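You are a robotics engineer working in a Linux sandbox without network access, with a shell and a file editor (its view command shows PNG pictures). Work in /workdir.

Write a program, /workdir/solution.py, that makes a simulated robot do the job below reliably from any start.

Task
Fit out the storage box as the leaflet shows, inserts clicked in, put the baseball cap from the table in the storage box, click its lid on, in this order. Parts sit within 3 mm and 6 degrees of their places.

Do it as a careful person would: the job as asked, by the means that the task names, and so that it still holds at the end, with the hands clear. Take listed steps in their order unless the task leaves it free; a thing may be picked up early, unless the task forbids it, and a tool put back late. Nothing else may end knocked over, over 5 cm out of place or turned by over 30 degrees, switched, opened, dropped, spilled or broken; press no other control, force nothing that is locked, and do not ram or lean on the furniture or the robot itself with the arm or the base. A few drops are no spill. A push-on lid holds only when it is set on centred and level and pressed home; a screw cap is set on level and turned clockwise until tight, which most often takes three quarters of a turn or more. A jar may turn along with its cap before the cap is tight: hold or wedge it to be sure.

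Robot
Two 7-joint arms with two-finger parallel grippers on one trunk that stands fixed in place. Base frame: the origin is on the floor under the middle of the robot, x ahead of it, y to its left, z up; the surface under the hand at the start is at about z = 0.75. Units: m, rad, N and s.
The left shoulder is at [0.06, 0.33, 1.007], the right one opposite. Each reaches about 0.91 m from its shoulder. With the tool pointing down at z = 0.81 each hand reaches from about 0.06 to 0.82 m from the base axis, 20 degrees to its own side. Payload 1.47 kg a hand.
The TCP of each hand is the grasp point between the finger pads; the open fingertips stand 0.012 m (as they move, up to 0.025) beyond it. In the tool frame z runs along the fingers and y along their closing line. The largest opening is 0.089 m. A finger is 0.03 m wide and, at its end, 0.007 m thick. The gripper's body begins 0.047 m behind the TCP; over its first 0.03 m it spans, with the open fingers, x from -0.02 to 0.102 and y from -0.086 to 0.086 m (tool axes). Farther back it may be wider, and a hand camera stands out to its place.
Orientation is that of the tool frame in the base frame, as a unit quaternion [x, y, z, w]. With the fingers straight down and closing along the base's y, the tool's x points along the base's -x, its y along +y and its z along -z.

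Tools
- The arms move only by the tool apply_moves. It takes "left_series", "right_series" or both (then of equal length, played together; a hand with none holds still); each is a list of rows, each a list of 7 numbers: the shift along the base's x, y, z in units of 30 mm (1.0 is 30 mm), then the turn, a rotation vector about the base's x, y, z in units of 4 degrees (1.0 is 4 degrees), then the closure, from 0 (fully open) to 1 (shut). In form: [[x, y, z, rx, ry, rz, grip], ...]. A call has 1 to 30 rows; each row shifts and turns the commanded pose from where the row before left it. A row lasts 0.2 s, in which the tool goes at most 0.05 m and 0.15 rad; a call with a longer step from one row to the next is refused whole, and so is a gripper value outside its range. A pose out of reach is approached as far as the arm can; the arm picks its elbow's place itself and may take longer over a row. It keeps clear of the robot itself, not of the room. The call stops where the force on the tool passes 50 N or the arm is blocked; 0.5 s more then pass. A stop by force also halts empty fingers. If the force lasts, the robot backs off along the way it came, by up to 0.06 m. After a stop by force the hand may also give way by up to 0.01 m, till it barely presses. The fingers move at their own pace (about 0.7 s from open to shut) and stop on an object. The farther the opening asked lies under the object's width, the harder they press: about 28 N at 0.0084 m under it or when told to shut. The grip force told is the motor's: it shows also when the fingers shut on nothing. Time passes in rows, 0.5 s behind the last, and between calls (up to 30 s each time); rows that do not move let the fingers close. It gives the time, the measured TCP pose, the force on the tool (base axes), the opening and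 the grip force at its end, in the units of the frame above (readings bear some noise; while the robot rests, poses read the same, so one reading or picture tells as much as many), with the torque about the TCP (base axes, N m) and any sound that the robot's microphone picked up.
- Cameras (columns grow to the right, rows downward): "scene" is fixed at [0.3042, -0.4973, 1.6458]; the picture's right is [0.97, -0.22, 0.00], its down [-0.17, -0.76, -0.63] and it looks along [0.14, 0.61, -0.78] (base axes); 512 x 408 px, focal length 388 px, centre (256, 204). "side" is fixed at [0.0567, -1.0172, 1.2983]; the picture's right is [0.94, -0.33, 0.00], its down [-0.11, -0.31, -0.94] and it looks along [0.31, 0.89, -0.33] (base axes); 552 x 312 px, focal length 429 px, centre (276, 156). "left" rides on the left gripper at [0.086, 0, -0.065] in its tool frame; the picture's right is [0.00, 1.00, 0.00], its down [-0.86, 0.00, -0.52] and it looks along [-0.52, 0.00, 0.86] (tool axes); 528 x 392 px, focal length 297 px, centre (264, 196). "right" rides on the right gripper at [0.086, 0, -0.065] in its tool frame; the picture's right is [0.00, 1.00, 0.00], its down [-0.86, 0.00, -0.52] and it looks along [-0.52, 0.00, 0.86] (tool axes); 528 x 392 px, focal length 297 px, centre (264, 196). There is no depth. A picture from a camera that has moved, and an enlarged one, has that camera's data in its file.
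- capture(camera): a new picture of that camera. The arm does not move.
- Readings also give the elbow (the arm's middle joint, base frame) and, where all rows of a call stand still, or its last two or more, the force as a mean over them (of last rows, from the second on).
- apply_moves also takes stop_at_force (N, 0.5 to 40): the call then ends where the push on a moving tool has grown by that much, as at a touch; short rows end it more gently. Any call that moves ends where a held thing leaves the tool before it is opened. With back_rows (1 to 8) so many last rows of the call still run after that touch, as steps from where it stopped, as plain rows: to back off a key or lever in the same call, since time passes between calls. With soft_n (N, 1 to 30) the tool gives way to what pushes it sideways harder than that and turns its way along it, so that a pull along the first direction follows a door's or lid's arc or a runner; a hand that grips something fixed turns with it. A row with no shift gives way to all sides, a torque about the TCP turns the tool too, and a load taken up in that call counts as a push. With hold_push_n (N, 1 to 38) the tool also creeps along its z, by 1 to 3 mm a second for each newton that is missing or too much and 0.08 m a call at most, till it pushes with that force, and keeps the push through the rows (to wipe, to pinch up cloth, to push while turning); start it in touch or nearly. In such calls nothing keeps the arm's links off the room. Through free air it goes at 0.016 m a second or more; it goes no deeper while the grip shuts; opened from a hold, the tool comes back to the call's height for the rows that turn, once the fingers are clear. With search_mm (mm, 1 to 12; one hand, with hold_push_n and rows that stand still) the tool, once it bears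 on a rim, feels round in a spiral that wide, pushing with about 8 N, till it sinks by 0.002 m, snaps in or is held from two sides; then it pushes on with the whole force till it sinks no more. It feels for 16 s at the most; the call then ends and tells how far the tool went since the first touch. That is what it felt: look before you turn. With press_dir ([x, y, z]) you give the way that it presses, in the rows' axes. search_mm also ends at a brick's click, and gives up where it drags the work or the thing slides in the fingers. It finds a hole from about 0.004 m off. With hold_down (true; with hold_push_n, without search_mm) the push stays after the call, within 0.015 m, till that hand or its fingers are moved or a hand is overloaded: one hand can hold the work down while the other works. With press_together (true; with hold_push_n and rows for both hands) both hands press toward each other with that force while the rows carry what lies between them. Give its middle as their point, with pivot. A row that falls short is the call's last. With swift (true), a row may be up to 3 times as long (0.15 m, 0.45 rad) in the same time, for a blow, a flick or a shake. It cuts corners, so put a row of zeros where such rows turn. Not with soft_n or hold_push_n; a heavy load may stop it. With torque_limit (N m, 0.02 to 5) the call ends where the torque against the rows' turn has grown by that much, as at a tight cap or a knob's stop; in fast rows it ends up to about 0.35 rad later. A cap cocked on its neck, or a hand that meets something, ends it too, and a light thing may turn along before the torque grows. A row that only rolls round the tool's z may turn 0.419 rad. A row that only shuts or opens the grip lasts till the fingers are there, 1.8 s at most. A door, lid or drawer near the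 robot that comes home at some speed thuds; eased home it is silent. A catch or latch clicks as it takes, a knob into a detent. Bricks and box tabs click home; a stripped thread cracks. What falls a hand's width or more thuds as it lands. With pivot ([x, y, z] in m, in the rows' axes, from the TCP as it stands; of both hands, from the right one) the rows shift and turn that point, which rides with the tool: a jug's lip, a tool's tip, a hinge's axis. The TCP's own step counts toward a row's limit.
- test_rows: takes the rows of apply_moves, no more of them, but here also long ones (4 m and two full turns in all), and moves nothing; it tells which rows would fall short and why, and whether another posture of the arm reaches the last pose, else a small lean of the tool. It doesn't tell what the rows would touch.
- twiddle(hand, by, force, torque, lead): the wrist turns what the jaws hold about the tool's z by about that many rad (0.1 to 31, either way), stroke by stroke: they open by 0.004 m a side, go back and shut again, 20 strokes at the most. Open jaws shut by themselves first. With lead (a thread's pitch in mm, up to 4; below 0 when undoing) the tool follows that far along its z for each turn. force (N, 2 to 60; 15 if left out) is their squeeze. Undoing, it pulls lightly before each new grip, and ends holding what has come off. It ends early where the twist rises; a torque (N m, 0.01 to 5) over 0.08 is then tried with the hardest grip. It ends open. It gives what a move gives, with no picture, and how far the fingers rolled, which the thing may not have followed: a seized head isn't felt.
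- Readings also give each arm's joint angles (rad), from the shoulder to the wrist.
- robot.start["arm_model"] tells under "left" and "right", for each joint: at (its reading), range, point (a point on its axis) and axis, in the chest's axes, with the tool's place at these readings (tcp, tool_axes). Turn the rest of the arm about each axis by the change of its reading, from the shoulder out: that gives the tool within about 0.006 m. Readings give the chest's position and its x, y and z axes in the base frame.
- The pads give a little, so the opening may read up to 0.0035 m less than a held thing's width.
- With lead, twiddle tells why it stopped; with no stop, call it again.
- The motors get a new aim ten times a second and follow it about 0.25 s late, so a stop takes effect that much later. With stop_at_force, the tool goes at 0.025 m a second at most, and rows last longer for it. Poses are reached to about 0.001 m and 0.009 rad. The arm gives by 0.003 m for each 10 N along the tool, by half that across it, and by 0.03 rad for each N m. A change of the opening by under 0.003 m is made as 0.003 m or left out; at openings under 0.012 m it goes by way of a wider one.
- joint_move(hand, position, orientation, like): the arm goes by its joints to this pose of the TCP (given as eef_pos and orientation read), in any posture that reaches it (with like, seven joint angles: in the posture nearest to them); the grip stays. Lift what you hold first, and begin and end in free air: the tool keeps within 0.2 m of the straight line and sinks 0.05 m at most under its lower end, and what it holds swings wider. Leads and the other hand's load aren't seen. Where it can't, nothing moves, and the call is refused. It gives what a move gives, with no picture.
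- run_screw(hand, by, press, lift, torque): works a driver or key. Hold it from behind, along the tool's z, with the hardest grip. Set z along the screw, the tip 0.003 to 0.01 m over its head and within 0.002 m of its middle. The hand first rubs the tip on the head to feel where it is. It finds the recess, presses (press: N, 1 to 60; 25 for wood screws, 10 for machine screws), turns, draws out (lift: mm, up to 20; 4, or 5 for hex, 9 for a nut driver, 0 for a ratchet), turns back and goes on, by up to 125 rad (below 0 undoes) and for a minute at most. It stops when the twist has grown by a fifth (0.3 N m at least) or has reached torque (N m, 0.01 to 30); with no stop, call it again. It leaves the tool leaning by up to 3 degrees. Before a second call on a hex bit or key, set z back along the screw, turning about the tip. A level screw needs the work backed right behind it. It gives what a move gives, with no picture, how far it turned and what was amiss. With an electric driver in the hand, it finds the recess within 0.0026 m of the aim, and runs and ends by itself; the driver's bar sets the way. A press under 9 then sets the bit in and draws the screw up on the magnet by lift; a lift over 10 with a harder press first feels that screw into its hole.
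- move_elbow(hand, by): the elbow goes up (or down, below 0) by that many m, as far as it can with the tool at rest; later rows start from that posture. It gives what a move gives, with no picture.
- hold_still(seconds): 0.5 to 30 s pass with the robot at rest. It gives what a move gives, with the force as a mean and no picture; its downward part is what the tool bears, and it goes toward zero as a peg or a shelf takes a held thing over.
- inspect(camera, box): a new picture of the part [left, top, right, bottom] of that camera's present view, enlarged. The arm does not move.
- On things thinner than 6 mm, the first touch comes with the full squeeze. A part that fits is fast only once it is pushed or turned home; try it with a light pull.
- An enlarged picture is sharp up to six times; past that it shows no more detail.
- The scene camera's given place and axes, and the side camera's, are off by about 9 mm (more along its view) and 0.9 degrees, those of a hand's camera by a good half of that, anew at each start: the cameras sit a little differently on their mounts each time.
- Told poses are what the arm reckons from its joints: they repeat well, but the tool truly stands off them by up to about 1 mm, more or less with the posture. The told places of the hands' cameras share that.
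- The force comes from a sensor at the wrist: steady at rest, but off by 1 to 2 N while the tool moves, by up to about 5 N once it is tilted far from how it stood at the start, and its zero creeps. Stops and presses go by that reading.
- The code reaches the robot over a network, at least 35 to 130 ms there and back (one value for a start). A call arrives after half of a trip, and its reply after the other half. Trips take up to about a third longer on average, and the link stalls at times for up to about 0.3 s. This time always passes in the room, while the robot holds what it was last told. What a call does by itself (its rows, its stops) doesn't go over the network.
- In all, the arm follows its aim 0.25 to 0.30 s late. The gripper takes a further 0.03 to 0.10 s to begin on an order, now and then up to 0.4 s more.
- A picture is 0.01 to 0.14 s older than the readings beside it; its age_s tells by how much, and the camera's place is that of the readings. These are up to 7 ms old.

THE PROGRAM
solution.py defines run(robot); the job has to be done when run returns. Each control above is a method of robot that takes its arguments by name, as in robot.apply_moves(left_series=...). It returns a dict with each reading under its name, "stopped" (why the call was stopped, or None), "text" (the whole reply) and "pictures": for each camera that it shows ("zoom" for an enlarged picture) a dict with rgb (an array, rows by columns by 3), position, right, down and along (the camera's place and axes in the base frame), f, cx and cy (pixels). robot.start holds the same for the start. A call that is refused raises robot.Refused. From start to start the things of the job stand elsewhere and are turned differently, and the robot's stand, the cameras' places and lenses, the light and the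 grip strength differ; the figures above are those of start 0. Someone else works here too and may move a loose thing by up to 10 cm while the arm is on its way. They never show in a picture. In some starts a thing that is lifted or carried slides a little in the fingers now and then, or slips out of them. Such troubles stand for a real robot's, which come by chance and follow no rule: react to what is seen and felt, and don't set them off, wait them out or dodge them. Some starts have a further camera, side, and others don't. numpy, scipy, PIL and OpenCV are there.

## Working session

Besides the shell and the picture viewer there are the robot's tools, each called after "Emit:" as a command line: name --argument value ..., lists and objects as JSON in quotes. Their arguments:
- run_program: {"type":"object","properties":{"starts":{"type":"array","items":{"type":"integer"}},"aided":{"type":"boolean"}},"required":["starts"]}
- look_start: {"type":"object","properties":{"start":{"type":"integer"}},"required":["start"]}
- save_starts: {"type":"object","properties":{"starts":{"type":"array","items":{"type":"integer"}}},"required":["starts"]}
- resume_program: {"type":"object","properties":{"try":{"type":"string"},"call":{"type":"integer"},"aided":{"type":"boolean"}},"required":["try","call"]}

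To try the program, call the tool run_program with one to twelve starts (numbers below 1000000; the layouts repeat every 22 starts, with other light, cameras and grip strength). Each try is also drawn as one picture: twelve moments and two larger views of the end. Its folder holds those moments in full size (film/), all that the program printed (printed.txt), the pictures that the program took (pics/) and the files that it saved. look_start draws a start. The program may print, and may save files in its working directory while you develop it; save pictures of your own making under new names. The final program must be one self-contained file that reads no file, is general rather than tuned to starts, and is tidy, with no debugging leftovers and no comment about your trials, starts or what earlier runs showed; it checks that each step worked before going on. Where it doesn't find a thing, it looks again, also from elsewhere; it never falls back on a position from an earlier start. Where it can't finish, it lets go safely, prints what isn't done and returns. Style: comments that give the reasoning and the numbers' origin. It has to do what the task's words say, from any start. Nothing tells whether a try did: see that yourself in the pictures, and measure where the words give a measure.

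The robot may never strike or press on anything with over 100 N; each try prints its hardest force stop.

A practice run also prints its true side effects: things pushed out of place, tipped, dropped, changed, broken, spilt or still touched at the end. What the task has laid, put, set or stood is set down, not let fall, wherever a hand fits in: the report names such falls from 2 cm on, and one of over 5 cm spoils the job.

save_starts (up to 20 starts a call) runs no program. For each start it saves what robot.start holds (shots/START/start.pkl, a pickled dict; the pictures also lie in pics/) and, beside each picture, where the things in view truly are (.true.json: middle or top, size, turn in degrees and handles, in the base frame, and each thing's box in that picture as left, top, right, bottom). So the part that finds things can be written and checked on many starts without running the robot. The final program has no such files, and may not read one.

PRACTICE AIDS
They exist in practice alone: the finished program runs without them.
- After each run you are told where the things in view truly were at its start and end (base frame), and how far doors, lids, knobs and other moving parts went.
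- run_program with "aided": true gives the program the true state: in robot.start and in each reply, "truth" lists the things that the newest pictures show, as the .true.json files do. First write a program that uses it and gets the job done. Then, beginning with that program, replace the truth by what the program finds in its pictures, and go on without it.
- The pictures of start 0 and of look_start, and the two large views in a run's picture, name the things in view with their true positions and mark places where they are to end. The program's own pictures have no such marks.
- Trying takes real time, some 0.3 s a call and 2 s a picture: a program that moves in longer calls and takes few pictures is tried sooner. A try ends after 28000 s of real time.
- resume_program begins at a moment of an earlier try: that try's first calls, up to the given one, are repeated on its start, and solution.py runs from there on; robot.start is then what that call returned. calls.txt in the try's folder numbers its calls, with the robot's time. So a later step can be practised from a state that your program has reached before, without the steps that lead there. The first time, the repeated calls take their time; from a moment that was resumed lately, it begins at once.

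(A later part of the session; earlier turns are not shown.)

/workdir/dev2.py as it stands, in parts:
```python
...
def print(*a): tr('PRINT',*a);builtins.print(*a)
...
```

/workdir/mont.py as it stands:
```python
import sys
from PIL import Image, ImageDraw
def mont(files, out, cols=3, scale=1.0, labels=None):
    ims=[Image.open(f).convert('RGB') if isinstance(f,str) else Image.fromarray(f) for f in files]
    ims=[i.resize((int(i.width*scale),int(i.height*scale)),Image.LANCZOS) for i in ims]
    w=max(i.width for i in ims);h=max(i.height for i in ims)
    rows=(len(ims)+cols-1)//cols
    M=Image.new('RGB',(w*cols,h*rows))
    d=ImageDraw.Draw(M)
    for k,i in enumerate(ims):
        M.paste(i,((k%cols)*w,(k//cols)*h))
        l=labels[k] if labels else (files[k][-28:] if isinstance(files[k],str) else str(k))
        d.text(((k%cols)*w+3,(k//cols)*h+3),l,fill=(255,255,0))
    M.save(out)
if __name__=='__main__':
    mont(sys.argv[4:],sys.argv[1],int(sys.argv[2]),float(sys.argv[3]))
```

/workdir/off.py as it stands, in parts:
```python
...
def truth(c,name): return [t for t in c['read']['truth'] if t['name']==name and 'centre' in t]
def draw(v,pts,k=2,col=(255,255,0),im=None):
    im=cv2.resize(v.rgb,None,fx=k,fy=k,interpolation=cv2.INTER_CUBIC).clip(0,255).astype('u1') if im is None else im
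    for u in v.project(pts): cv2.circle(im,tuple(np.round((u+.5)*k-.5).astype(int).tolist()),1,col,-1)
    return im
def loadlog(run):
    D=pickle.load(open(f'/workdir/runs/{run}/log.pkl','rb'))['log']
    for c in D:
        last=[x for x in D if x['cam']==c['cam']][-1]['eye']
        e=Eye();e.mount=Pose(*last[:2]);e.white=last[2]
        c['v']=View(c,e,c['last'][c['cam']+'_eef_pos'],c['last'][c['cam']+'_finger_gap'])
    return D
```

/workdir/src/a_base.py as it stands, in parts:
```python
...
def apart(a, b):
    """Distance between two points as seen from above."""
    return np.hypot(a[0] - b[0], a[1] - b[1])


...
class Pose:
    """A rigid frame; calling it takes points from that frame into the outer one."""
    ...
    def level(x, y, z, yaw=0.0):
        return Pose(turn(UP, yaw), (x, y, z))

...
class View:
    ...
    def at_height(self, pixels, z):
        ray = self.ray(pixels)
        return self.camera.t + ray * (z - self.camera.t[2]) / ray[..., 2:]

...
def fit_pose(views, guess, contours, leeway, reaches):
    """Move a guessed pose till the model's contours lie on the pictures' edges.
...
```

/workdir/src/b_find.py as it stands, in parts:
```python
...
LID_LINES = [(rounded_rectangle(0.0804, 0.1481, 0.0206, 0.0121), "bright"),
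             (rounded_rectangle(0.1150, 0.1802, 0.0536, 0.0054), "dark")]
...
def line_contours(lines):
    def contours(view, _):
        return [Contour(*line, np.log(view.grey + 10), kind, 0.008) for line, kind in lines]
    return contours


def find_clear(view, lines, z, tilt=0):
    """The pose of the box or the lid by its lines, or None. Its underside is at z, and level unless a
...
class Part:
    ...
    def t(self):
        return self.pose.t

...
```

Emit:
run_program --starts '[24,26,28,30,31,32,34,36,38,40,42,43]' --aided true

```text
start 24: the program ran to its end; ended at 948 s after 626 calls; force stops 0; side effects: none; picture: runs/040_start24/film.png
truly, at the start (base frame, m): storage box middle [0.609, 0.341, 0.8], turned -92.0 degrees; crown support middle [0.412, 0.105, 0.779], turned 85.0 degrees; brim rest middle [0.334, -0.244, 0.768], turned -165.0 degrees; cedar ring middle [0.508, -0.238, 0.766], turned -157.0 degrees; drying capsule middle [0.536, -0.087, 0.76], turned 22.0 degrees; cedar ring middle [0.462, -0.092, 0.766], turned 160.0 degrees; drying capsule middle [0.445, -0.176, 0.768], turned -174.0 degrees; baseball cap middle [0.711, 0.098, 0.766], its own corners [[0.572, 0.177, 0.758], [0.576, 0.031, 0.756], [0.789, 0.021, 0.77], [0.785, 0.153, 0.756]], 73% lying open; storage box top [0.609, 0.341, 0.753], turned -92.0 degrees; box lid middle [0.565, 0.657, 0.758], turned -94.0 degrees; cap storage board middle [0.415, -0.035, 0.754], turned -90.0 degrees
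truly, at the end (base frame, m): storage box middle [0.625, 0.335, 0.8], turned -92.0 degrees; crown support middle [0.624, 0.334, 0.774], turned -92.0 degrees; brim rest middle [0.526, 0.337, 0.765], turned 88.0 degrees; cedar ring middle [0.716, 0.332, 0.763], turned -110.0 degrees; drying capsule middle [0.588, 0.335, 0.77], turned -180.0 degrees; cedar ring middle [0.632, 0.334, 0.763], turned -151.0 degrees; baseball cap middle [0.637, 0.342, 0.79], its own corners [[0.489, 0.379, 0.769], [0.539, 0.246, 0.755], [0.743, 0.306, 0.792], [0.684, 0.364, 0.756]], 58% lying open; storage box top [0.625, 0.335, 0.753], turned -92.0 degrees; box lid middle [0.625, 0.335, 0.85], turned -91.0 degrees; cap brush middle [0.559, -0.578, 0.766], turned -62.0 degrees; lint roller roll middle [0.572, -0.757, 0.776], turned to 0.0 degrees (shut 0.0, open 360.0); cap storage leaflet middle [0.925, 0.477, 0.883], turned -88.0 degrees; lint roller middle [0.565, -0.808, 0.776], turned 82.0 degrees
truly, parts that move: lint roller roll turns from 0 (shut) to 360 (open) degrees: 0 at the start, 0 to 0 on the way, 0 at the end
fitting a drying capsule: the drying capsule is no longer where it was
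fitting a drying capsule: the drying capsule doesn't click in this way up
check brim rest 0.53125 [-0.0004  0.0003 -0.0008] True
check cedar ring 1.0 [-0.0004 -0.0001  0.007 ] True
check cedar ring 0.9558823529411765 [0.0004 0.0002 0.0015] True
check drying capsule 1.0 [-0.0009  0.0005  0.0001] True
check drying capsule 1.0 [ 0.0007  0.0007 -0.001 ] True
cap pinch [0.6926 0.1085 0.7802] 0.0025 28.2
cap in box [0.0697 0.1161]
lid [0.566  0.6579 0.75  ] -93.66767550272478 0.7505343665165543 [0.     0.0382 0.    ] 30.000000000000007
lid [0.5659 0.6954 0.75  ] -93.63479374239864 0.7490391130069153 [0. 0. 0.] 30.000000000000007
lid on box [-0.0018 -0.0678  0.0943] 0.24262167919227703 [0.0037 0.0332 0.9994]
lid on box [-0.0019  0.0007  0.0931] 0.2504285364892917 [-0.0026  0.0078  1.    ]
The box is fitted out, the cap is in it and the lid is clicked on.

start 26: the program ran to its end; ended at 1201 s after 802 calls; force stops 0; side effects: none; picture: runs/040_start26/film.png
truly, at the start (base frame, m): storage box middle [0.649, 0.307, 0.8], turned -88.0 degrees; crown support middle [0.556, -0.025, 0.779], turned 65.0 degrees; brim rest middle [0.37, -0.305, 0.768], turned 48.0 degrees; cedar ring middle [0.572, -0.261, 0.766], turned -65.0 degrees; drying capsule middle [0.453, -0.285, 0.768], turned -58.0 degrees; cedar ring middle [0.5, -0.21, 0.766], turned 147.0 degrees; drying capsule middle [0.512, -0.273, 0.768], turned 178.0 degrees; baseball cap middle [0.758, 0.049, 0.766], its own corners [[0.621, 0.13, 0.753], [0.622, -0.017, 0.762], [0.836, -0.028, 0.774], [0.833, 0.103, 0.756]], 72% lying open; storage box top [0.649, 0.307, 0.753], turned -88.0 degrees; box lid middle [0.588, 0.619, 0.758], turned -90.0 degrees; cap storage board middle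 [0.48, -0.081, 0.754], turned -92.0 degrees
truly, at the end (base frame, m): storage box middle [0.666, 0.302, 0.8], turned -88.0 degrees; crown support middle [0.666, 0.302, 0.774], turned -88.0 degrees; brim rest middle [0.568, 0.3, 0.765], turned 92.0 degrees; cedar ring middle [0.758, 0.305, 0.763], turned -32.0 degrees; drying capsule middle [0.716, 0.304, 0.77], turned 163.0 degrees; cedar ring middle [0.674, 0.303, 0.763], turned -166.0 degrees; drying capsule middle [0.63, 0.301, 0.77], turned -105.0 degrees; baseball cap middle [0.68, 0.311, 0.789], its own corners [[0.529, 0.338, 0.77], [0.587, 0.208, 0.755], [0.786, 0.279, 0.796], [0.721, 0.335, 0.756]], 60% lying open; storage box top [0.666, 0.302, 0.753], turned -88.0 degrees; box lid middle [0.666, 0.302, 0.85], turned -89.0 degrees; cap brush middle [0.609, -0.628, 0.766], turned -62.0 degrees; cap storage leaflet middle [0.962, 0.439, 0.883], turned -85.0 degrees; lint roller roll middle [0.622, -0.807, 0.776], turned to 0.0 degrees (shut 0.0, open 360.0)
truly, parts that move: lint roller roll turns from 0 (shut) to 360 (open) degrees: 0 at the start, 0 to 0 on the way, 0 at the end
fitting a brim rest: the brim rest doesn't go into its seat
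fitting a cedar ring: the cedar ring is no longer where it was
fitting a drying capsule: the drying capsule doesn't go into its seat
fitting a drying capsule: the drying capsule doesn't go into its seat
fitting a drying capsule: the drying capsule doesn't click in this way up
check brim rest 1.0 [-0.0009  0.0008 -0.001 ] True
check cedar ring 1.0 [-0.     -0.0001  0.0033] True
check cedar ring 0.9852941176470589 [ 0.0006  0.0003 -0.0002] True
check drying capsule 1.0 [-0.001   0.0005 -0.0019] True
check drying capsule 1.0 [ 0.0008  0.0006 -0.0023] True
cap pinch [0.7005 0.031  0.7798] 0.0023 27.9
cap in box [0.0696 0.1127]
lid [0.5872 0.6199 0.75  ] -90.23188192342562 0.69945380860332 [0.    0.031 0.   ] 40.0
lid [0.5895 0.6498 0.75  ] -90.56569926305069 0.700027845250645 [0.     0.0009 0.    ] 40.0
lid on box [-0.0013 -0.068   0.0936] 0.27363085845118773 [-0.0029  0.0318  0.9995]
lid on box [-0.0009  0.      0.0928] -0.25277402940791777 [-0.0026  0.0059  1.    ]
The box is fitted out, the cap is in it and the lid is clicked on.

start 28: the program ran to its end; ended at 920 s after 601 calls; force stops 0; side effects: none; picture: runs/040_start28/film.png
truly, at the start (base frame, m): storage box middle [0.575, 0.2, 0.8], turned -89.0 degrees; crown support middle [0.382, -0.049, 0.779], turned -98.0 degrees; brim rest middle [0.355, -0.436, 0.765], turned 5.0 degrees; cedar ring middle [0.306, -0.365, 0.766], turned -172.0 degrees; drying capsule middle [0.36, -0.385, 0.768], turned 15.0 degrees; cedar ring middle [0.447, -0.233, 0.766], turned 111.0 degrees; drying capsule middle [0.432, -0.3, 0.768], turned 101.0 degrees; baseball cap middle [0.661, -0.052, 0.767], its own corners [[0.522, 0.027, 0.759], [0.526, -0.12, 0.761], [0.74, -0.129, 0.768],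 [0.735, 0.002, 0.755]], 72% lying open; storage box top [0.575, 0.2, 0.753], turned -89.0 degrees; box lid middle [0.515, 0.513, 0.758], turned -91.0 degrees; cap storage board middle [0.374, -0.183, 0.754], turned -90.0 degrees
truly, at the end (base frame, m): storage box middle [0.59, 0.194, 0.8], turned -89.0 degrees; crown support middle [0.591, 0.194, 0.774], turned -89.0 degrees; brim rest middle [0.492, 0.193, 0.765], turned -89.0 degrees; cedar ring middle [0.683, 0.196, 0.763], turned -107.0 degrees; cedar ring middle [0.599, 0.194, 0.763], turned 172.0 degrees; drying capsule middle [0.555, 0.194, 0.77], turned -180.0 degrees; baseball cap middle [0.602, 0.202, 0.788], its own corners [[0.452, 0.233, 0.77], [0.507, 0.101, 0.755], [0.709, 0.165, 0.795], [0.645, 0.229, 0.756]], 59% lying open; storage box top [0.59, 0.194, 0.753], turned -89.0 degrees; box lid middle [0.59, 0.194, 0.85], turned -89.0 degrees; cap brush middle [0.509, -0.728, 0.766], turned -62.0 degrees; cap storage leaflet middle [0.876, 0.258, 0.883], turned -90.0 degrees; lint roller roll middle [0.522, -0.907, 0.776], turned to 0.0 degrees (shut 0.0, open 360.0)
truly, parts that move: lint roller roll turns from 0 (shut) to 360 (open) degrees: 0 at the start, 0 to 0 on the way, 0 at the end
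fitting a drying capsule: the drying capsule doesn't click in this way up
check brim rest 1.0 [-0.0012  0.0002 -0.0011] True
check cedar ring 1.0 [-0.0003  0.      0.005 ] True
check cedar ring 1.0 [0.0003 0.0002 0.0007] True
check drying capsule 1.0 [-0.0011  0.0003 -0.0011] True
check drying capsule 1.0 [ 0.0007  0.0007 -0.002 ] True
cap pinch [ 0.6427 -0.0415  0.78  ] 0.0029 28.1
cap in box [0.0693 0.117 ]
lid [0.5145 0.5134 0.75  ] -90.44692686250768 0.5977533078808653 [0.     0.0308 0.    ] 60.0
lid [0.516  0.5414 0.75  ] -90.86421714839771 0.5998036738086021 [0.     0.0038 0.    ] 60.0
lid on box [-0.0022 -0.0671  0.0942] -0.009140070845653157 [-0.0006  0.0327  0.9995]
lid on box [-0.0007 -0.0008  0.0921] 0.09401077352959897 [0.0038 0.0065 1.    ]
The box is fitted out, the cap is in it and the lid is clicked on.

start 30: the program ran to its end; ended at 1172 s after 753 calls; force stops 0; side effects: none; picture: runs/040_start30/film.png
truly, at the start (base frame, m): storage box middle [0.653, 0.207, 0.8], turned -89.0 degrees; crown support middle [0.527, -0.048, 0.779], turned 78.0 degrees; brim rest middle [0.456, -0.418, 0.768], turned 113.0 degrees; cedar ring middle [0.391, -0.312, 0.766], turned -97.0 degrees; drying capsule middle [0.381, -0.237, 0.768], turned 39.0 degrees; cedar ring middle [0.452, -0.311, 0.766], turned 9.0 degrees; drying capsule middle [0.358, -0.401, 0.768], turned -144.0 degrees; baseball cap middle [0.762, -0.052, 0.769], its own corners [[0.623, 0.027, 0.76], [0.625, -0.119, 0.767], [0.84, -0.129, 0.766], [0.836, 0.002, 0.754]], 73% lying open; storage box top [0.653, 0.207, 0.753], turned -89.0 degrees; box lid middle [0.595, 0.52, 0.758], turned -91.0 degrees; cap storage board middle [0.475, -0.196, 0.754],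 turned -97.0 degrees
truly, at the end (base frame, m): storage box middle [0.668, 0.202, 0.8], turned -89.0 degrees; crown support middle [0.668, 0.201, 0.774], turned -89.0 degrees; brim rest middle [0.57, 0.199, 0.765], turned 91.0 degrees; cedar ring middle [0.76, 0.203, 0.763], turned -25.0 degrees; drying capsule middle [0.632, 0.2, 0.77], turned -170.0 degrees; cedar ring middle [0.676, 0.201, 0.763], turned 34.0 degrees; drying capsule middle [0.718, 0.202, 0.77], turned 146.0 degrees; baseball cap middle [0.682, 0.21, 0.788], its own corners [[0.532, 0.239, 0.77], [0.589, 0.109, 0.755], [0.789, 0.172, 0.792], [0.723, 0.236, 0.756]], 59% lying open; storage box top [0.668, 0.202, 0.753], turned -89.0 degrees; box lid middle [0.668, 0.202, 0.85], turned -89.0 degrees; cap storage leaflet middle [0.965, 0.206, 0.883], turned -84.0 degrees; cap brush middle [0.609, -0.728, 0.766], turned -62.0 degrees
fitting a drying capsule: the drying capsule doesn't click in this way up
fitting a drying capsule: the drying capsule doesn't click in this way up
check brim rest 1.0 [-0.0005  0.0005 -0.0011] True
check cedar ring 1.0 [-0.0002 -0.      0.0051] True
check cedar ring 1.0 [0.0003 0.0002 0.0009] True
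check drying capsule 1.0 [-0.0011  0.0005 -0.0006] True
check drying capsule 1.0 [ 0.0005  0.0006 -0.0016] True
cap pinch [ 0.7442 -0.0236  0.7802] 0.0059 17.3
cap in box [0.0687 0.114 ]
lid [0.5945 0.521  0.75  ] -90.95744492098648 0.5999923412172321 [0.     0.0265 0.    ] 50.0
lid [0.5946 0.5486 0.75  ] -90.63405227456548 0.6007580319656534 [0.     0.0005 0.    ] 50.0
lid on box [-0.0032 -0.0686  0.0941] 0.07282415396427377 [0.0004 0.0338 0.9994]
lid on box [-0.002   0.0001  0.0923] -0.29632256552391556 [0.0052 0.0073 1.    ]
The box is fitted out, the cap is in it and the lid is clicked on.

start 31: the program ran to its end; ended at 872 s after 532 calls; force stops 0; side effects: none; picture: runs/040_start31/film.png
truly, at the start (base frame, m): storage box middle [0.457, 0.299, 0.8], turned -90.0 degrees; crown support middle [0.4, 0.08, 0.779], turned 91.0 degrees; brim rest middle [0.294, -0.309, 0.768], turned -45.0 degrees; cedar ring middle [0.272, -0.2, 0.766], turned -92.0 degrees; drying capsule middle [0.408, -0.243, 0.768], turned 54.0 degrees; cedar ring middle [0.407, -0.331, 0.763], turned -1.0 degrees; drying capsule middle [0.345, -0.199, 0.768], turned -114.0 degrees; baseball cap middle [0.66, 0.045, 0.766], its own corners [[0.522, 0.125, 0.766], [0.525, -0.022, 0.757], [0.74, -0.03, 0.768], [0.734, 0.101, 0.756]], 73% lying open; storage box top [0.457, 0.299, 0.753], turned -90.0 degrees; box lid middle [0.405, 0.613, 0.758], turned -92.0 degrees; cap storage board middle [0.346, -0.077, 0.754], turned -92.0 degrees
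truly, at the end (base frame, m): storage box middle [0.487, 0.311, 0.8], turned -90.0 degrees; crown support middle [0.485, 0.31, 0.774], turned -91.0 degrees; brim rest middle [0.387, 0.311, 0.765], turned -91.0 degrees; cedar ring middle [0.493, 0.31, 0.763], turned -2.0 degrees; drying capsule middle [0.408, -0.244, 0.768], turned 54.0 degrees; cedar ring middle [0.577, 0.309, 0.763], turned 88.0 degrees; drying capsule middle [0.406, -0.001, 0.773], turned 146.0 degrees; baseball cap middle [0.66, 0.046, 0.764], its own corners [[0.521, 0.124, 0.753], [0.527, -0.023, 0.753], [0.741, -0.029, 0.771], [0.733, 0.101, 0.756]], 73% lying open; storage box top [0.487, 0.311, 0.753], turned -90.0 degrees; box lid middle [0.405, 0.613, 0.758], turned -92.0 degrees; cap storage board middle [0.346, -0.077, 0.754], turned -92.0 degrees; cap brush middle [0.509, -0.628, 0.766], turned -62.0 degrees; lint roller roll middle [0.522, -0.807, 0.776], turned to 0.0 degrees (shut 0.0, open 360.0); sponge middle [0.69, -0.685, 0.766]
truly, parts that move: lint roller roll turns from 0 (shut) to 360 (open) degrees: 0 at the start, 0 to 0 on the way, 0 at the end
fitting a drying capsule: the left hand stopped 19 mm short (out of reach)
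fitting a drying capsule: the left hand stopped 18 mm short (out of reach)
fitting a drying capsule: the left hand stopped 18 mm short (out of reach)
fitting a drying capsule: the drying capsule is no longer where it was
fitting a drying capsule: the left hand stopped 18 mm short (stopped in row 9 (left hand): the arm was blocked (hand on something outside); the commanded pose is now the measured one)
fitting a drying capsule: the left hand stopped 13 mm short (stopped in row 10 (left hand): the arm was blocked (hand on something outside); the commanded pose is now the measured one)
fitting a drying capsule: the left hand stopped 13 mm short (stopped in row 11 (left hand): the arm was blocked (forearm on something outside); the commanded pose is now the measured one)
fitting a drying capsule: the support is no longer where it was
fitting a drying capsule: the support is no longer where it was
fitting a drying capsule: the support is no longer where it was
Not done: fitting a drying capsule; fitting a drying capsule; checking the inserts; centring the crown support; putting in the cap; clicking the lid on

start 32: the program ran to its end; ended at 1096 s after 673 calls; force stops 0; side effects: none; picture: runs/040_start32/film.png
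truly, at the start (base frame, m): storage box middle [0.559, 0.252, 0.8], turned -89.0 degrees; crown support middle [0.464, -0.042, 0.779], turned -126.0 degrees; brim rest middle [0.31, -0.295, 0.768], turned -85.0 degrees; cedar ring middle [0.403, -0.263, 0.766], turned 86.0 degrees; drying capsule middle [0.415, -0.342, 0.768], turned -147.0 degrees; cedar ring middle [0.492, -0.387, 0.764], turned -152.0 degrees; drying capsule middle [0.544, -0.381, 0.76], turned 138.0 degrees; baseball cap middle [0.712, 0.0, 0.766], its own corners [[0.577, 0.084, 0.753], [0.574, -0.063, 0.762], [0.788, -0.079, 0.769], [0.788, 0.052, 0.754]], 73% lying open; storage box top [0.559, 0.252, 0.753], turned -89.0 degrees; box lid middle [0.503, 0.565, 0.758], turned -91.0 degrees; cap storage board middle [0.411, -0.138, 0.754], turned -92.0 degrees
truly, at the end (base frame, m): storage box middle [0.567, 0.248, 0.8], turned -89.0 degrees; crown support middle [0.567, 0.248, 0.774], turned -89.0 degrees; brim rest middle [0.469, 0.247, 0.765], turned -89.0 degrees; cedar ring middle [0.575, 0.248, 0.763], turned 162.0 degrees; drying capsule middle [0.531, 0.247, 0.77], turned 170.0 degrees; cedar ring middle [0.659, 0.249, 0.763], turned -61.0 degrees; drying capsule middle [0.617, 0.249, 0.77], turned -167.0 degrees; baseball cap middle [0.577, 0.254, 0.79], its own corners [[0.427, 0.287, 0.769], [0.483, 0.155, 0.755], [0.685, 0.222, 0.791], [0.621, 0.281, 0.756]], 58% lying open; box lid middle [0.504, 0.593, 0.758], turned -92.0 degrees; cap brush middle [0.559, -0.678, 0.766], turned -62.0 degrees; cap storage board middle [0.413, -0.143, 0.754], turned -92.0 degrees; lint roller roll middle [0.572, -0.857, 0.776], turned to 0.0 degrees (shut 0.0, open 360.0)
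truly, parts that move: lint roller roll turns from 0 (shut) to 360 (open) degrees: 0 at the start, 0 to 0 on the way, 0 at the end
fitting a drying capsule: the drying capsule doesn't click in this way up
check brim rest 0.75 [-0.0006  0.0005 -0.0009] True
check cedar ring 1.0 [-0.0002 -0.0002  0.0061] True
check cedar ring 1.0 [0.0004 0.0001 0.0007] True
check drying capsule 1.0 [-0.0007  0.0007  0.0009] True
check drying capsule 1.0 [ 0.0009  0.0007 -0.0008] True
cap pinch [0.6917 0.012  0.7795] 0.0027 5.7
cap in box [0.0704 0.1168]
clicking the lid on: the lid is nowhere to be seen
clicking the lid on: the lid is nowhere to be seen
lid [0.5022 0.5659 0.75  ] -91.9416700568619 0.6496201091479518 [0.     0.0288 0.    ] 50.0
clicking the lid on: the lid is nowhere to be seen
Not done: clicking the lid on

start 34: the program ran to its end; ended at 825 s after 522 calls; force stops 0; side effects: none; picture: runs/040_start34/film.png
truly, at the start (base frame, m): storage box middle [0.563, 0.208, 0.8], turned -88.0 degrees; crown support middle [0.349, -0.089, 0.779], turned 3.0 degrees; brim rest middle [0.329, -0.372, 0.768], turned 3.0 degrees; cedar ring middle [0.266, -0.303, 0.766], turned -66.0 degrees; drying capsule middle [0.409, -0.406, 0.768], turned 170.0 degrees; cedar ring middle [0.36, -0.296, 0.766], turned -87.0 degrees; drying capsule middle [0.433, -0.33, 0.768], turned 160.0 degrees; baseball cap middle [0.659, -0.054, 0.764], its own corners [[0.522, 0.027, 0.753], [0.524, -0.12, 0.752], [0.738, -0.13, 0.77], [0.734, 0.001, 0.755]], 73% lying open; storage box top [0.563, 0.208, 0.753], turned -88.0 degrees; box lid middle [0.5, 0.52, 0.758], turned -90.0 degrees; cap storage board middle [0.354, -0.171, 0.754], turned -87.0 degrees
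truly, at the end (base frame, m): storage box middle [0.578, 0.205, 0.8], turned -88.0 degrees; crown support middle [0.578, 0.205, 0.774], turned -88.0 degrees; brim rest middle [0.48, 0.202, 0.765], turned -88.0 degrees; cedar ring middle [0.67, 0.208, 0.763], turned 11.0 degrees; drying capsule middle [0.628, 0.207, 0.77], turned -168.0 degrees; cedar ring middle [0.586, 0.205, 0.763], turned -34.0 degrees; drying capsule middle [0.542, 0.204, 0.77], turned -140.0 degrees; baseball cap middle [0.591, 0.214, 0.789], its own corners [[0.441, 0.242, 0.77], [0.498, 0.111, 0.756], [0.696, 0.186, 0.799], [0.634, 0.237, 0.756]], 60% lying open; storage box top [0.578, 0.205, 0.753], turned -88.0 degrees; box lid middle [0.578, 0.205, 0.85], turned -88.0 degrees; cap brush middle [0.509, -0.728, 0.766], turned -62.0 degrees; cap storage leaflet middle [0.881, 0.226, 0.883], turned -89.0 degrees
fitting a drying capsule: the right hand stopped 5 mm short (out of reach)
fitting a drying capsule, letting go: what the right hand held has slipped out
fitting a drying capsule: what the right hand held has slipped out
check brim rest 1.0 [-0.0005  0.0003 -0.0011] True
check cedar ring 1.0 [-0.0001 -0.0001  0.0035] True
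check cedar ring 1.0 [0.0005 0.0001 0.0001] True
check drying capsule 1.0 [-0.0011  0.0003 -0.0021] True
check drying capsule 1.0 [ 0.0007  0.0004 -0.0025] True
cap pinch [ 0.6352 -0.046   0.7801] 0.0024 27.8
cap in box [0.0702 0.1152]
lid [0.4998 0.5214 0.75  ] -90.03296337549122 0.5996595168954684 [0.     0.0258 0.    ] 60.0
lid [0.5008 0.546  0.75  ] -90.80349648690242 0.6002302217115407 [0. 0. 0.] 60.0
lid on box [-0.0013 -0.0672  0.0942] 0.4888575831192739 [0.0056 0.0313 0.9995]
lid on box [-0.0007 -0.0005  0.0931] -0.006095738553983368 [-0.0063  0.005   1.    ]
The box is fitted out, the cap is in it and the lid is clicked on.

start 36: the program ran to its end; ended at 1075 s after 665 calls; force stops 0; side effects: none; picture: runs/040_start36/film.png
truly, at the start (base frame, m): storage box middle [0.593, 0.257, 0.8], turned -88.0 degrees; crown support middle [0.444, -0.026, 0.779], turned -92.0 degrees; brim rest middle [0.32, -0.249, 0.768], turned -119.0 degrees; cedar ring middle [0.405, -0.262, 0.766], turned 84.0 degrees; drying capsule middle [0.495, -0.241, 0.773], turned -89.0 degrees; cedar ring middle [0.48, -0.166, 0.766], turned -65.0 degrees; drying capsule middle [0.29, -0.404, 0.76], turned 38.0 degrees; baseball cap middle [0.716, -0.001, 0.768], its own corners [[0.577, 0.077, 0.76], [0.582, -0.069, 0.765], [0.795, -0.079, 0.767], [0.789, 0.053, 0.754]], 73% lying open; storage box top [0.593, 0.257, 0.753], turned -88.0 degrees; box lid middle [0.532, 0.569, 0.758], turned -90.0 degrees; cap storage board middle [0.42, -0.118, 0.754], turned -89.0 degrees
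truly, at the end (base frame, m): storage box middle [0.606, 0.255, 0.8], turned -88.0 degrees; crown support middle [0.605, 0.255, 0.774], turned -88.0 degrees; brim rest middle [0.507, 0.252, 0.765], turned -88.0 degrees; cedar ring middle [0.697, 0.258, 0.763], turned 130.0 degrees; drying capsule middle [0.569, 0.254, 0.77], turned -26.0 degrees; cedar ring middle [0.613, 0.256, 0.763], turned 0.0 degrees; drying capsule middle [0.655, 0.257, 0.77], turned -166.0 degrees; baseball cap middle [0.616, 0.256, 0.791], its own corners [[0.469, 0.288, 0.769], [0.533, 0.162, 0.755], [0.686, 0.216, 0.756], [0.662, 0.29, 0.757]], 53% lying open; storage box top [0.606, 0.255, 0.753], turned -88.0 degrees; box lid middle [0.606, 0.255, 0.85], turned -88.0 degrees; cap brush middle [0.559, -0.678, 0.766], turned -62.0 degrees; cap storage leaflet middle [0.913, 0.308, 0.883], turned -90.0 degrees; lint roller roll middle [0.572, -0.857, 0.776], turned to 0.0 degrees (shut 0.0, open 360.0)
truly, parts that move: lint roller roll turns from 0 (shut) to 360 (open) degrees: 0 at the start, 0 to 0 on the way, 0 at the end
fitting a drying capsule: the drying capsule doesn't click in this way up
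check brim rest 0.53125 [-0.0003  0.0002 -0.0005] True
check cedar ring 1.0 [-0.0001  0.0002  0.0065] True
check cedar ring 1.0 [0.0003 0.0001 0.0013] True
check drying capsule 1.0 [-0.0004  0.0008  0.0015] True
check drying capsule 1.0 [0.0007 0.0008 0.0002] True
cap pinch [0.6973 0.0205 0.7803] 0.0061 14.4
cap in box [0.0672 0.1118]
lid [0.5311 0.5707 0.75  ] -90.11240611819355 0.6498018328419103 [0.     0.0287 0.    ] 50.0
clicking the lid on: the lid is nowhere to be seen
clicking the lid on: the lid is nowhere to be seen
lid [0.5329 0.598  0.75  ] -90.77011512267711 0.6503965492333512 [0.     0.0004 0.    ] 50.0
lid on box [-0.0018 -0.0704  0.0966] -0.2721820506812333 [0.1263 0.0332 0.9914]
lid on box [-0.0017 -0.0002  0.0929] -0.03740875437115806 [0.0078 0.012  0.9999]
The box is fitted out, the cap is in it and the lid is clicked on.

start 38: the program ran to its end; ended at 1099 s after 703 calls; force stops 0; side effects: none; picture: runs/040_start38/film.png
truly, at the start (base frame, m): storage box middle [0.619, 0.403, 0.8], turned -85.0 degrees; crown support middle [0.547, 0.078, 0.78], turned -97.0 degrees; brim rest middle [0.432, -0.236, 0.766], turned -32.0 degrees; cedar ring middle [0.371, -0.118, 0.766], turned 53.0 degrees; drying capsule middle [0.421, -0.166, 0.768], turned -91.0 degrees; cedar ring middle [0.462, -0.11, 0.766], turned -90.0 degrees; drying capsule middle [0.548, -0.106, 0.768], turned 78.0 degrees; baseball cap middle [0.766, 0.145, 0.774], its own corners [[0.627, 0.222, 0.768], [0.632, 0.078, 0.788], [0.842, 0.069, 0.756], [0.839, 0.2, 0.752]], 71% lying open; storage box top [0.619, 0.403, 0.753], turned -85.0 degrees; box lid middle [0.538, 0.71, 0.758], turned -87.0 degrees; cap storage board middle [0.461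, 0.015, 0.754], turned -90.0 degrees
truly, at the end (base frame, m): storage box middle [0.633, 0.387, 0.8], turned -85.0 degrees; crown support middle [0.632, 0.388, 0.774], turned -85.0 degrees; brim rest middle [0.534, 0.38, 0.765], turned -85.0 degrees; cedar ring middle [0.724, 0.395, 0.763], turned 114.0 degrees; drying capsule middle [0.682, 0.392, 0.77], turned 177.0 degrees; cedar ring middle [0.64, 0.388, 0.763], turned -9.0 degrees; drying capsule middle [0.596, 0.385, 0.77], turned -97.0 degrees; baseball cap middle [0.644, 0.396, 0.788], its own corners [[0.493, 0.417, 0.77], [0.557, 0.289, 0.755], [0.753, 0.362, 0.79], [0.686, 0.425, 0.756]], 60% lying open; storage box top [0.633, 0.387, 0.753], turned -85.0 degrees; box lid middle [0.633, 0.387, 0.85], turned -85.0 degrees; cap brush middle [0.609, -0.528, 0.766], turned -62.0 degrees; lint roller roll middle [0.622, -0.707, 0.776], turned to 0.0 degrees (shut 0.0, open 360.0); lint roller middle [0.615, -0.758, 0.776], turned 82.0 degrees; cap storage leaflet middle [0.952, 0.54, 0.883], turned -89.0 degrees
truly, parts that move: lint roller roll turns from 0 (shut) to 360 (open) degrees: 0 at the start, 0 to 0 on the way, 0 at the end
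fitting a drying capsule: the drying capsule is no longer where it was
fitting a drying capsule: the drying capsule doesn't click in this way up
check brim rest 0.625 [-0.0005  0.0002 -0.0011] True
check cedar ring 1.0 [-0.0002 -0.0001  0.0061] True
check cedar ring 0.9558823529411765 [0.0007 0.0001 0.0001] True
check drying capsule 1.0 [-0.0007  0.0007  0.001 ] True
check drying capsule 1.0 [ 0.0009  0.0005 -0.0018] True
cap pinch [0.7482 0.1517 0.7796] 0.0048 7.2
cap in box [0.0695 0.1152]
lid [0.5381 0.7111 0.75  ] -86.86103828088328 0.7990326044129494 [0.     0.0506 0.    ] 30.000000000000007
clicking the lid on: the lid is nowhere to be seen
lid [0.539 0.762 0.75 ] -86.97425801641687 0.7996789297612301 [0.     0.0001 0.    ] 30.000000000000007
lid on box [-0.0043 -0.0676  0.0975] 0.08642599201321217 [0.0245 0.0317 0.9992]
lid on box [-0.0036  0.0026  0.0977] 0.12057869910499906 [ 0.0973 -0.019   0.9951]
lid on box [-0.0014  0.0011  0.0945] 0.7149149039883307 [ 0.0982 -0.003   0.9952]
The box is fitted out, the cap is in it and the lid is clicked on.

start 40: the program ran to its end; ended at 1154 s after 744 calls; force stops 0; side effects: none; picture: runs/040_start40/film.png
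truly, at the start (base frame, m): storage box middle [0.625, 0.391, 0.8], turned -89.0 degrees; crown support middle [0.528, 0.126, 0.778], turned 75.0 degrees; brim rest middle [0.371, -0.211, 0.768], turned -143.0 degrees; cedar ring middle [0.309, 0.109, 0.764], turned 97.0 degrees; drying capsule middle [0.477, -0.065, 0.768], turned -112.0 degrees; cedar ring middle [0.523, -0.222, 0.764], turned -162.0 degrees; drying capsule middle [0.329, -0.038, 0.768], turned 86.0 degrees; baseball cap middle [0.713, 0.145, 0.769], its own corners [[0.576, 0.224, 0.754], [0.576, 0.078, 0.768], [0.791, 0.069, 0.76], [0.788, 0.199, 0.752]], 73% lying open; storage box top [0.625, 0.391, 0.753], turned -89.0 degrees; box lid middle [0.568, 0.705, 0.758], turned -91.0 degrees; cap storage board middle [0.415, 0.015, 0.754], turned -90.0 degrees
truly, at the end (base frame, m): storage box middle [0.639, 0.382, 0.8], turned -91.0 degrees; crown support middle [0.638, 0.383, 0.774], turned -91.0 degrees; brim rest middle [0.541, 0.385, 0.765], turned -91.0 degrees; cedar ring middle [0.646, 0.383, 0.763], turned 107.0 degrees; drying capsule middle [0.688, 0.382, 0.77], turned 159.0 degrees; cedar ring middle [0.73, 0.382, 0.763], turned -108.0 degrees; drying capsule middle [0.602, 0.384, 0.77], turned -141.0 degrees; baseball cap middle [0.647, 0.39, 0.79], its own corners [[0.5, 0.425, 0.769], [0.551, 0.291, 0.755], [0.741, 0.35, 0.778], [0.692, 0.419, 0.756]], 59% lying open; storage box top [0.639, 0.382, 0.753], turned -91.0 degrees; box lid middle [0.639, 0.382, 0.85], turned -92.0 degrees; cap brush middle [0.559, -0.528, 0.766], turned -62.0 degrees; cap storage leaflet middle [0.921, 0.463, 0.883], turned -90.0 degrees
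fitting a drying capsule: the drying capsule doesn't click in this way up
check brim rest 0.71875 [-0.0007  0.0001 -0.0008] False
check cedar ring 1.0 [-0.0002  0.0001  0.0048] True
check cedar ring 1.0 [0.0003 0.0001 0.0011] True
check drying capsule 1.0 [-0.001   0.0006 -0.0012] True
check drying capsule 1.0 [ 0.0009  0.0005 -0.0025] True
putting in the cap: the cap is no longer where it was
cap pinch [0.5664 0.1374 0.7794] 0.0033 4.6
cap in box [0.067  0.1051]
lid [0.5684 0.7046 0.75  ] -91.0303472571638 0.7970974612087655 [0.    0.046 0.   ] 25.0
lid [0.5697 0.7489 0.75  ] -90.31649511630467 0.7996365632262942 [0.    0.006 0.   ] 25.0
lid [0.5704 0.7565 0.75  ] -91.29712161664018 0.7992002582341958 [0. 0. 0.] 25.0
lid on box [-0.0047 -0.0676  0.0968] 0.983748462065455 [0.0387 0.0262 0.9989]
lid on box [-0.0056  0.0008  0.0959] 0.7830411003935951 [ 0.0398 -0.0013  0.9992]
lid on box [ 0.     -0.0013  0.0919] -0.9090372007269414 [0.0069 0.0104 0.9999]
The box is fitted out, the cap is in it and the lid is clicked on.

start 42: the program ran to its end; ended at 746 s after 502 calls; force stops 0; side effects: none; picture: runs/040_start42/film.png
truly, at the start (base frame, m): storage box middle [0.55, 0.397, 0.8], turned -89.0 degrees; crown support middle [0.44, 0.047, 0.779], turned 92.0 degrees; brim rest middle [0.352, -0.222, 0.768], turned -22.0 degrees; cedar ring middle [0.424, 0.212, 0.766], turned 89.0 degrees; drying capsule middle [0.448, -0.105, 0.773], turned -84.0 degrees; cedar ring middle [0.38, -0.126, 0.766], turned 58.0 degrees; drying capsule middle [0.203, -0.095, 0.76], turned -180.0 degrees; baseball cap middle [0.661, 0.148, 0.767], its own corners [[0.526, 0.231, 0.753], [0.524, 0.084, 0.762], [0.739, 0.071, 0.766], [0.737, 0.201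, 0.753]], 72% lying open; storage box top [0.55, 0.397, 0.753], turned -89.0 degrees; box lid middle [0.491, 0.71, 0.758], turned -91.0 degrees; cap storage board middle [0.364, 0.013, 0.754], turned -84.0 degrees
truly, at the end (base frame, m): storage box middle [0.565, 0.391, 0.8], turned -90.0 degrees; crown support middle [0.566, 0.391, 0.774], turned -90.0 degrees; brim rest middle [0.468, 0.392, 0.765], turned -90.0 degrees; cedar ring middle [0.574, 0.391, 0.763], turned 60.0 degrees; drying capsule middle [0.53, 0.391, 0.77], turned -41.0 degrees; cedar ring middle [0.658, 0.391, 0.763], turned 106.0 degrees; drying capsule middle [0.616, 0.391, 0.77], turned -134.0 degrees; baseball cap middle [0.579, 0.399, 0.788], its own corners [[0.43, 0.433, 0.77], [0.482, 0.299, 0.755], [0.684, 0.361, 0.794], [0.622, 0.422, 0.756]], 60% lying open; storage box top [0.565, 0.391, 0.753], turned -90.0 degrees; box lid middle [0.565, 0.391, 0.85], turned -90.0 degrees; cap brush middle [0.509, -0.528, 0.766], turned -62.0 degrees; lint roller roll middle [0.522, -0.707, 0.776], turned to 0.0 degrees (shut 0.0, open 360.0); lint roller middle [0.515, -0.758, 0.776], turned 82.0 degrees; cap storage leaflet middle [0.857, 0.436, 0.883], turned -93.0 degrees; sponge middle [0.69, -0.585, 0.766]
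truly, parts that move: lint roller roll turns from 0 (shut) to 360 (open) degrees: 0 at the start, 0 to 0 on the way, 0 at the end
check brim rest 0.625 [-0.001   0.0002 -0.0006] True
check cedar ring 1.0 [-0.0006  0.0001  0.0062] True
check cedar ring 0.9705882352941176 [0.0003 0.0002 0.0009] True
check drying capsule 1.0 [-0.0013  0.0006  0.0002] True
check drying capsule 1.0 [ 0.0006  0.0006 -0.0011] True
cap pinch [0.6394 0.1586 0.7807] 0.0029 5.3
cap in box [0.0707 0.1156]
lid [0.4926 0.7125 0.75  ] -90.69318267844999 0.8014200057380971 [0.     0.0432 0.    ] 25.0
lid [0.4947 0.754  0.75  ] -91.7290634692253 0.8022413390495124 [0.     0.0013 0.    ] 20.0
lid on box [ 0.0006 -0.0667  0.0991] 0.26375720283650367 [-0.0329  0.0372  0.9988]
lid on box [-0.0002  0.0009  0.0969] 0.09404588389024265 [-0.0034 -0.0069  1.    ]
lid on box [-0.0012 -0.0024  0.0938] 0.3133417889270645 [0.002  0.0122 0.9999]
The box is fitted out, the cap is in it and the lid is clicked on.

start 43: the program ran to its end; ended at 216 s after 166 calls; force stops 0; side effects: none; picture: runs/040_start43/film.png
truly, at the start (base frame, m): storage box middle [0.663, 0.408, 0.8], turned -88.0 degrees; crown support middle [0.557, 0.102, 0.779], turned 45.0 degrees; brim rest middle [0.359, -0.224, 0.765], turned -86.0 degrees; cedar ring middle [0.365, -0.122, 0.764], turned 54.0 degrees; drying capsule middle [0.544, -0.115, 0.773], turned -92.0 degrees; cedar ring middle [0.492, -0.134, 0.766], turned -140.0 degrees; drying capsule middle [0.552, -0.182, 0.768], turned 169.0 degrees; baseball cap middle [0.761, 0.147, 0.767], its own corners [[0.624, 0.227, 0.753], [0.625, 0.08, 0.762], [0.839, 0.072, 0.769], [0.836, 0.202, 0.754]], 73% lying open; storage box top [0.663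, 0.408, 0.753], turned -88.0 degrees; box lid middle [0.6, 0.72, 0.758], turned -90.0 degrees; cap storage board middle [0.476, 0.013, 0.754], turned -92.0 degrees
truly, at the end (base frame, m): storage box middle [0.663, 0.407, 0.8], turned -88.0 degrees; crown support middle [0.663, 0.409, 0.774], turned -88.0 degrees; brim rest middle [0.359, -0.224, 0.765], turned -86.0 degrees; cedar ring middle [0.365, -0.122, 0.764], turned 54.0 degrees; drying capsule middle [0.544, -0.115, 0.773], turned -92.0 degrees; cedar ring middle [0.492, -0.134, 0.766], turned -140.0 degrees; drying capsule middle [0.552, -0.182, 0.768], turned 169.0 degrees; baseball cap middle [0.753, 0.157, 0.763], its own corners [[0.629, 0.257, 0.753], [0.61, 0.112, 0.752], [0.819, 0.069, 0.775], [0.835, 0.2, 0.76]], 72% lying open; storage box top [0.663, 0.407, 0.753], turned -88.0 degrees; box lid middle [0.6, 0.72, 0.758], turned -90.0 degrees; cap brush middle [0.609, -0.528, 0.766], turned -62.0 degrees; lint roller roll middle [0.622, -0.707, 0.776], turned to 0.0 degrees (shut 0.0, open 360.0); lint roller middle [0.615, -0.758, 0.776], turned 82.0 degrees
truly, parts that move: lint roller roll turns from 0 (shut) to 360 (open) degrees: 0 at the start, 0 to 0 on the way, 0 at the end
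fitting a brim rest: the brim rest is nowhere to be seen
fitting a brim rest: the brim rest is nowhere to be seen
fitting a brim rest: the brim rest is nowhere to be seen
Not done: fitting a brim rest; fitting a cedar ring; fitting a cedar ring; fitting a drying capsule; fitting a drying capsule; checking the inserts; centring the crown support; putting in the cap; clicking the lid on
```

```bash
cd /workdir; cp -r src src_v4
cat > t28.py <<'E'
from off import *
import sys
for run in ['040_start32','040_start36','040_start38']:
    D=loadlog(run);n=0
    for k,c in enumerate(D):
        v=c['v'];l=truth(c,'box lid')
        if 'bring_lid' not in c['tag'] or not l or 'search' not in c['tag']: continue
        l=l[0]
        if apart(v.at_height(v.centre,.75),l['centre'])>.12: continue
        p,s,m=fit_pose([v],Pose.level(*l['centre'][:2],.75,l['yaw']),line_contours(LID_LINES),[.004,.004,.002,0,0,1.5],(3,2,2))
        f=find_clear(v,LID_LINES,.75)
        print(run,k,'%.2f'%v.camera.t[2],(p.t-l['centre'])*1e3,'%.2f'%s,m,f and (f.t-l['centre'])[:2]*1e3)
        if n==0: cv2.imwrite(f'v/{run}.png',draw(v,p(LID_LINES[0][0][::6]),1)[...,::-1])
        n+=1
mont('v/a.png',3,1,[f'v/040_start{s}.png' for s in(32,36,38)]) if 0 else cv2.imwrite('v/a.png',np.hstack([cv2.imread(f'v/040_start{s}.png') for s in(32,36,38)]))
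E
python3 t28.py
```

```text
040_start32 52 1.12 [-0.78  2.4  -8.87] 0.89 276 NoneTraceback (most recent call last):
  File "/workdir/t28.py", line 13, in <module>
    if n==0: cv2.imwrite(f'v/{run}.png',draw(v,p(LID_LINES[0][0][::6]),1)[...,::-1])
                                        ~~~~^^^^^^^^^^^^^^^^^^^^^^^^^^^^^
  File "/workdir/off.py", line 20, in draw
    for u in v.project(pts): cv2.circle(im,tuple(np.round((u+.5)*k-.5).astype(int).tolist()),1,col,-1)
                             ~~~~~~~~~~^^^^^^^^^^^^^^^^^^^^^^^^^^^^^^^^^^^^^^^^^^^^^^^^^^^^^^^^^^^^^^^
cv2.error: OpenCV(4.12.0) :-1: error: (-5:Bad argument) in function 'circle'
> Overload resolution failed:
>  - Can't parse 'center'. Expected sequence length 2, got 142
>  - Can't parse 'center'. Expected sequence length 2, got 142
```

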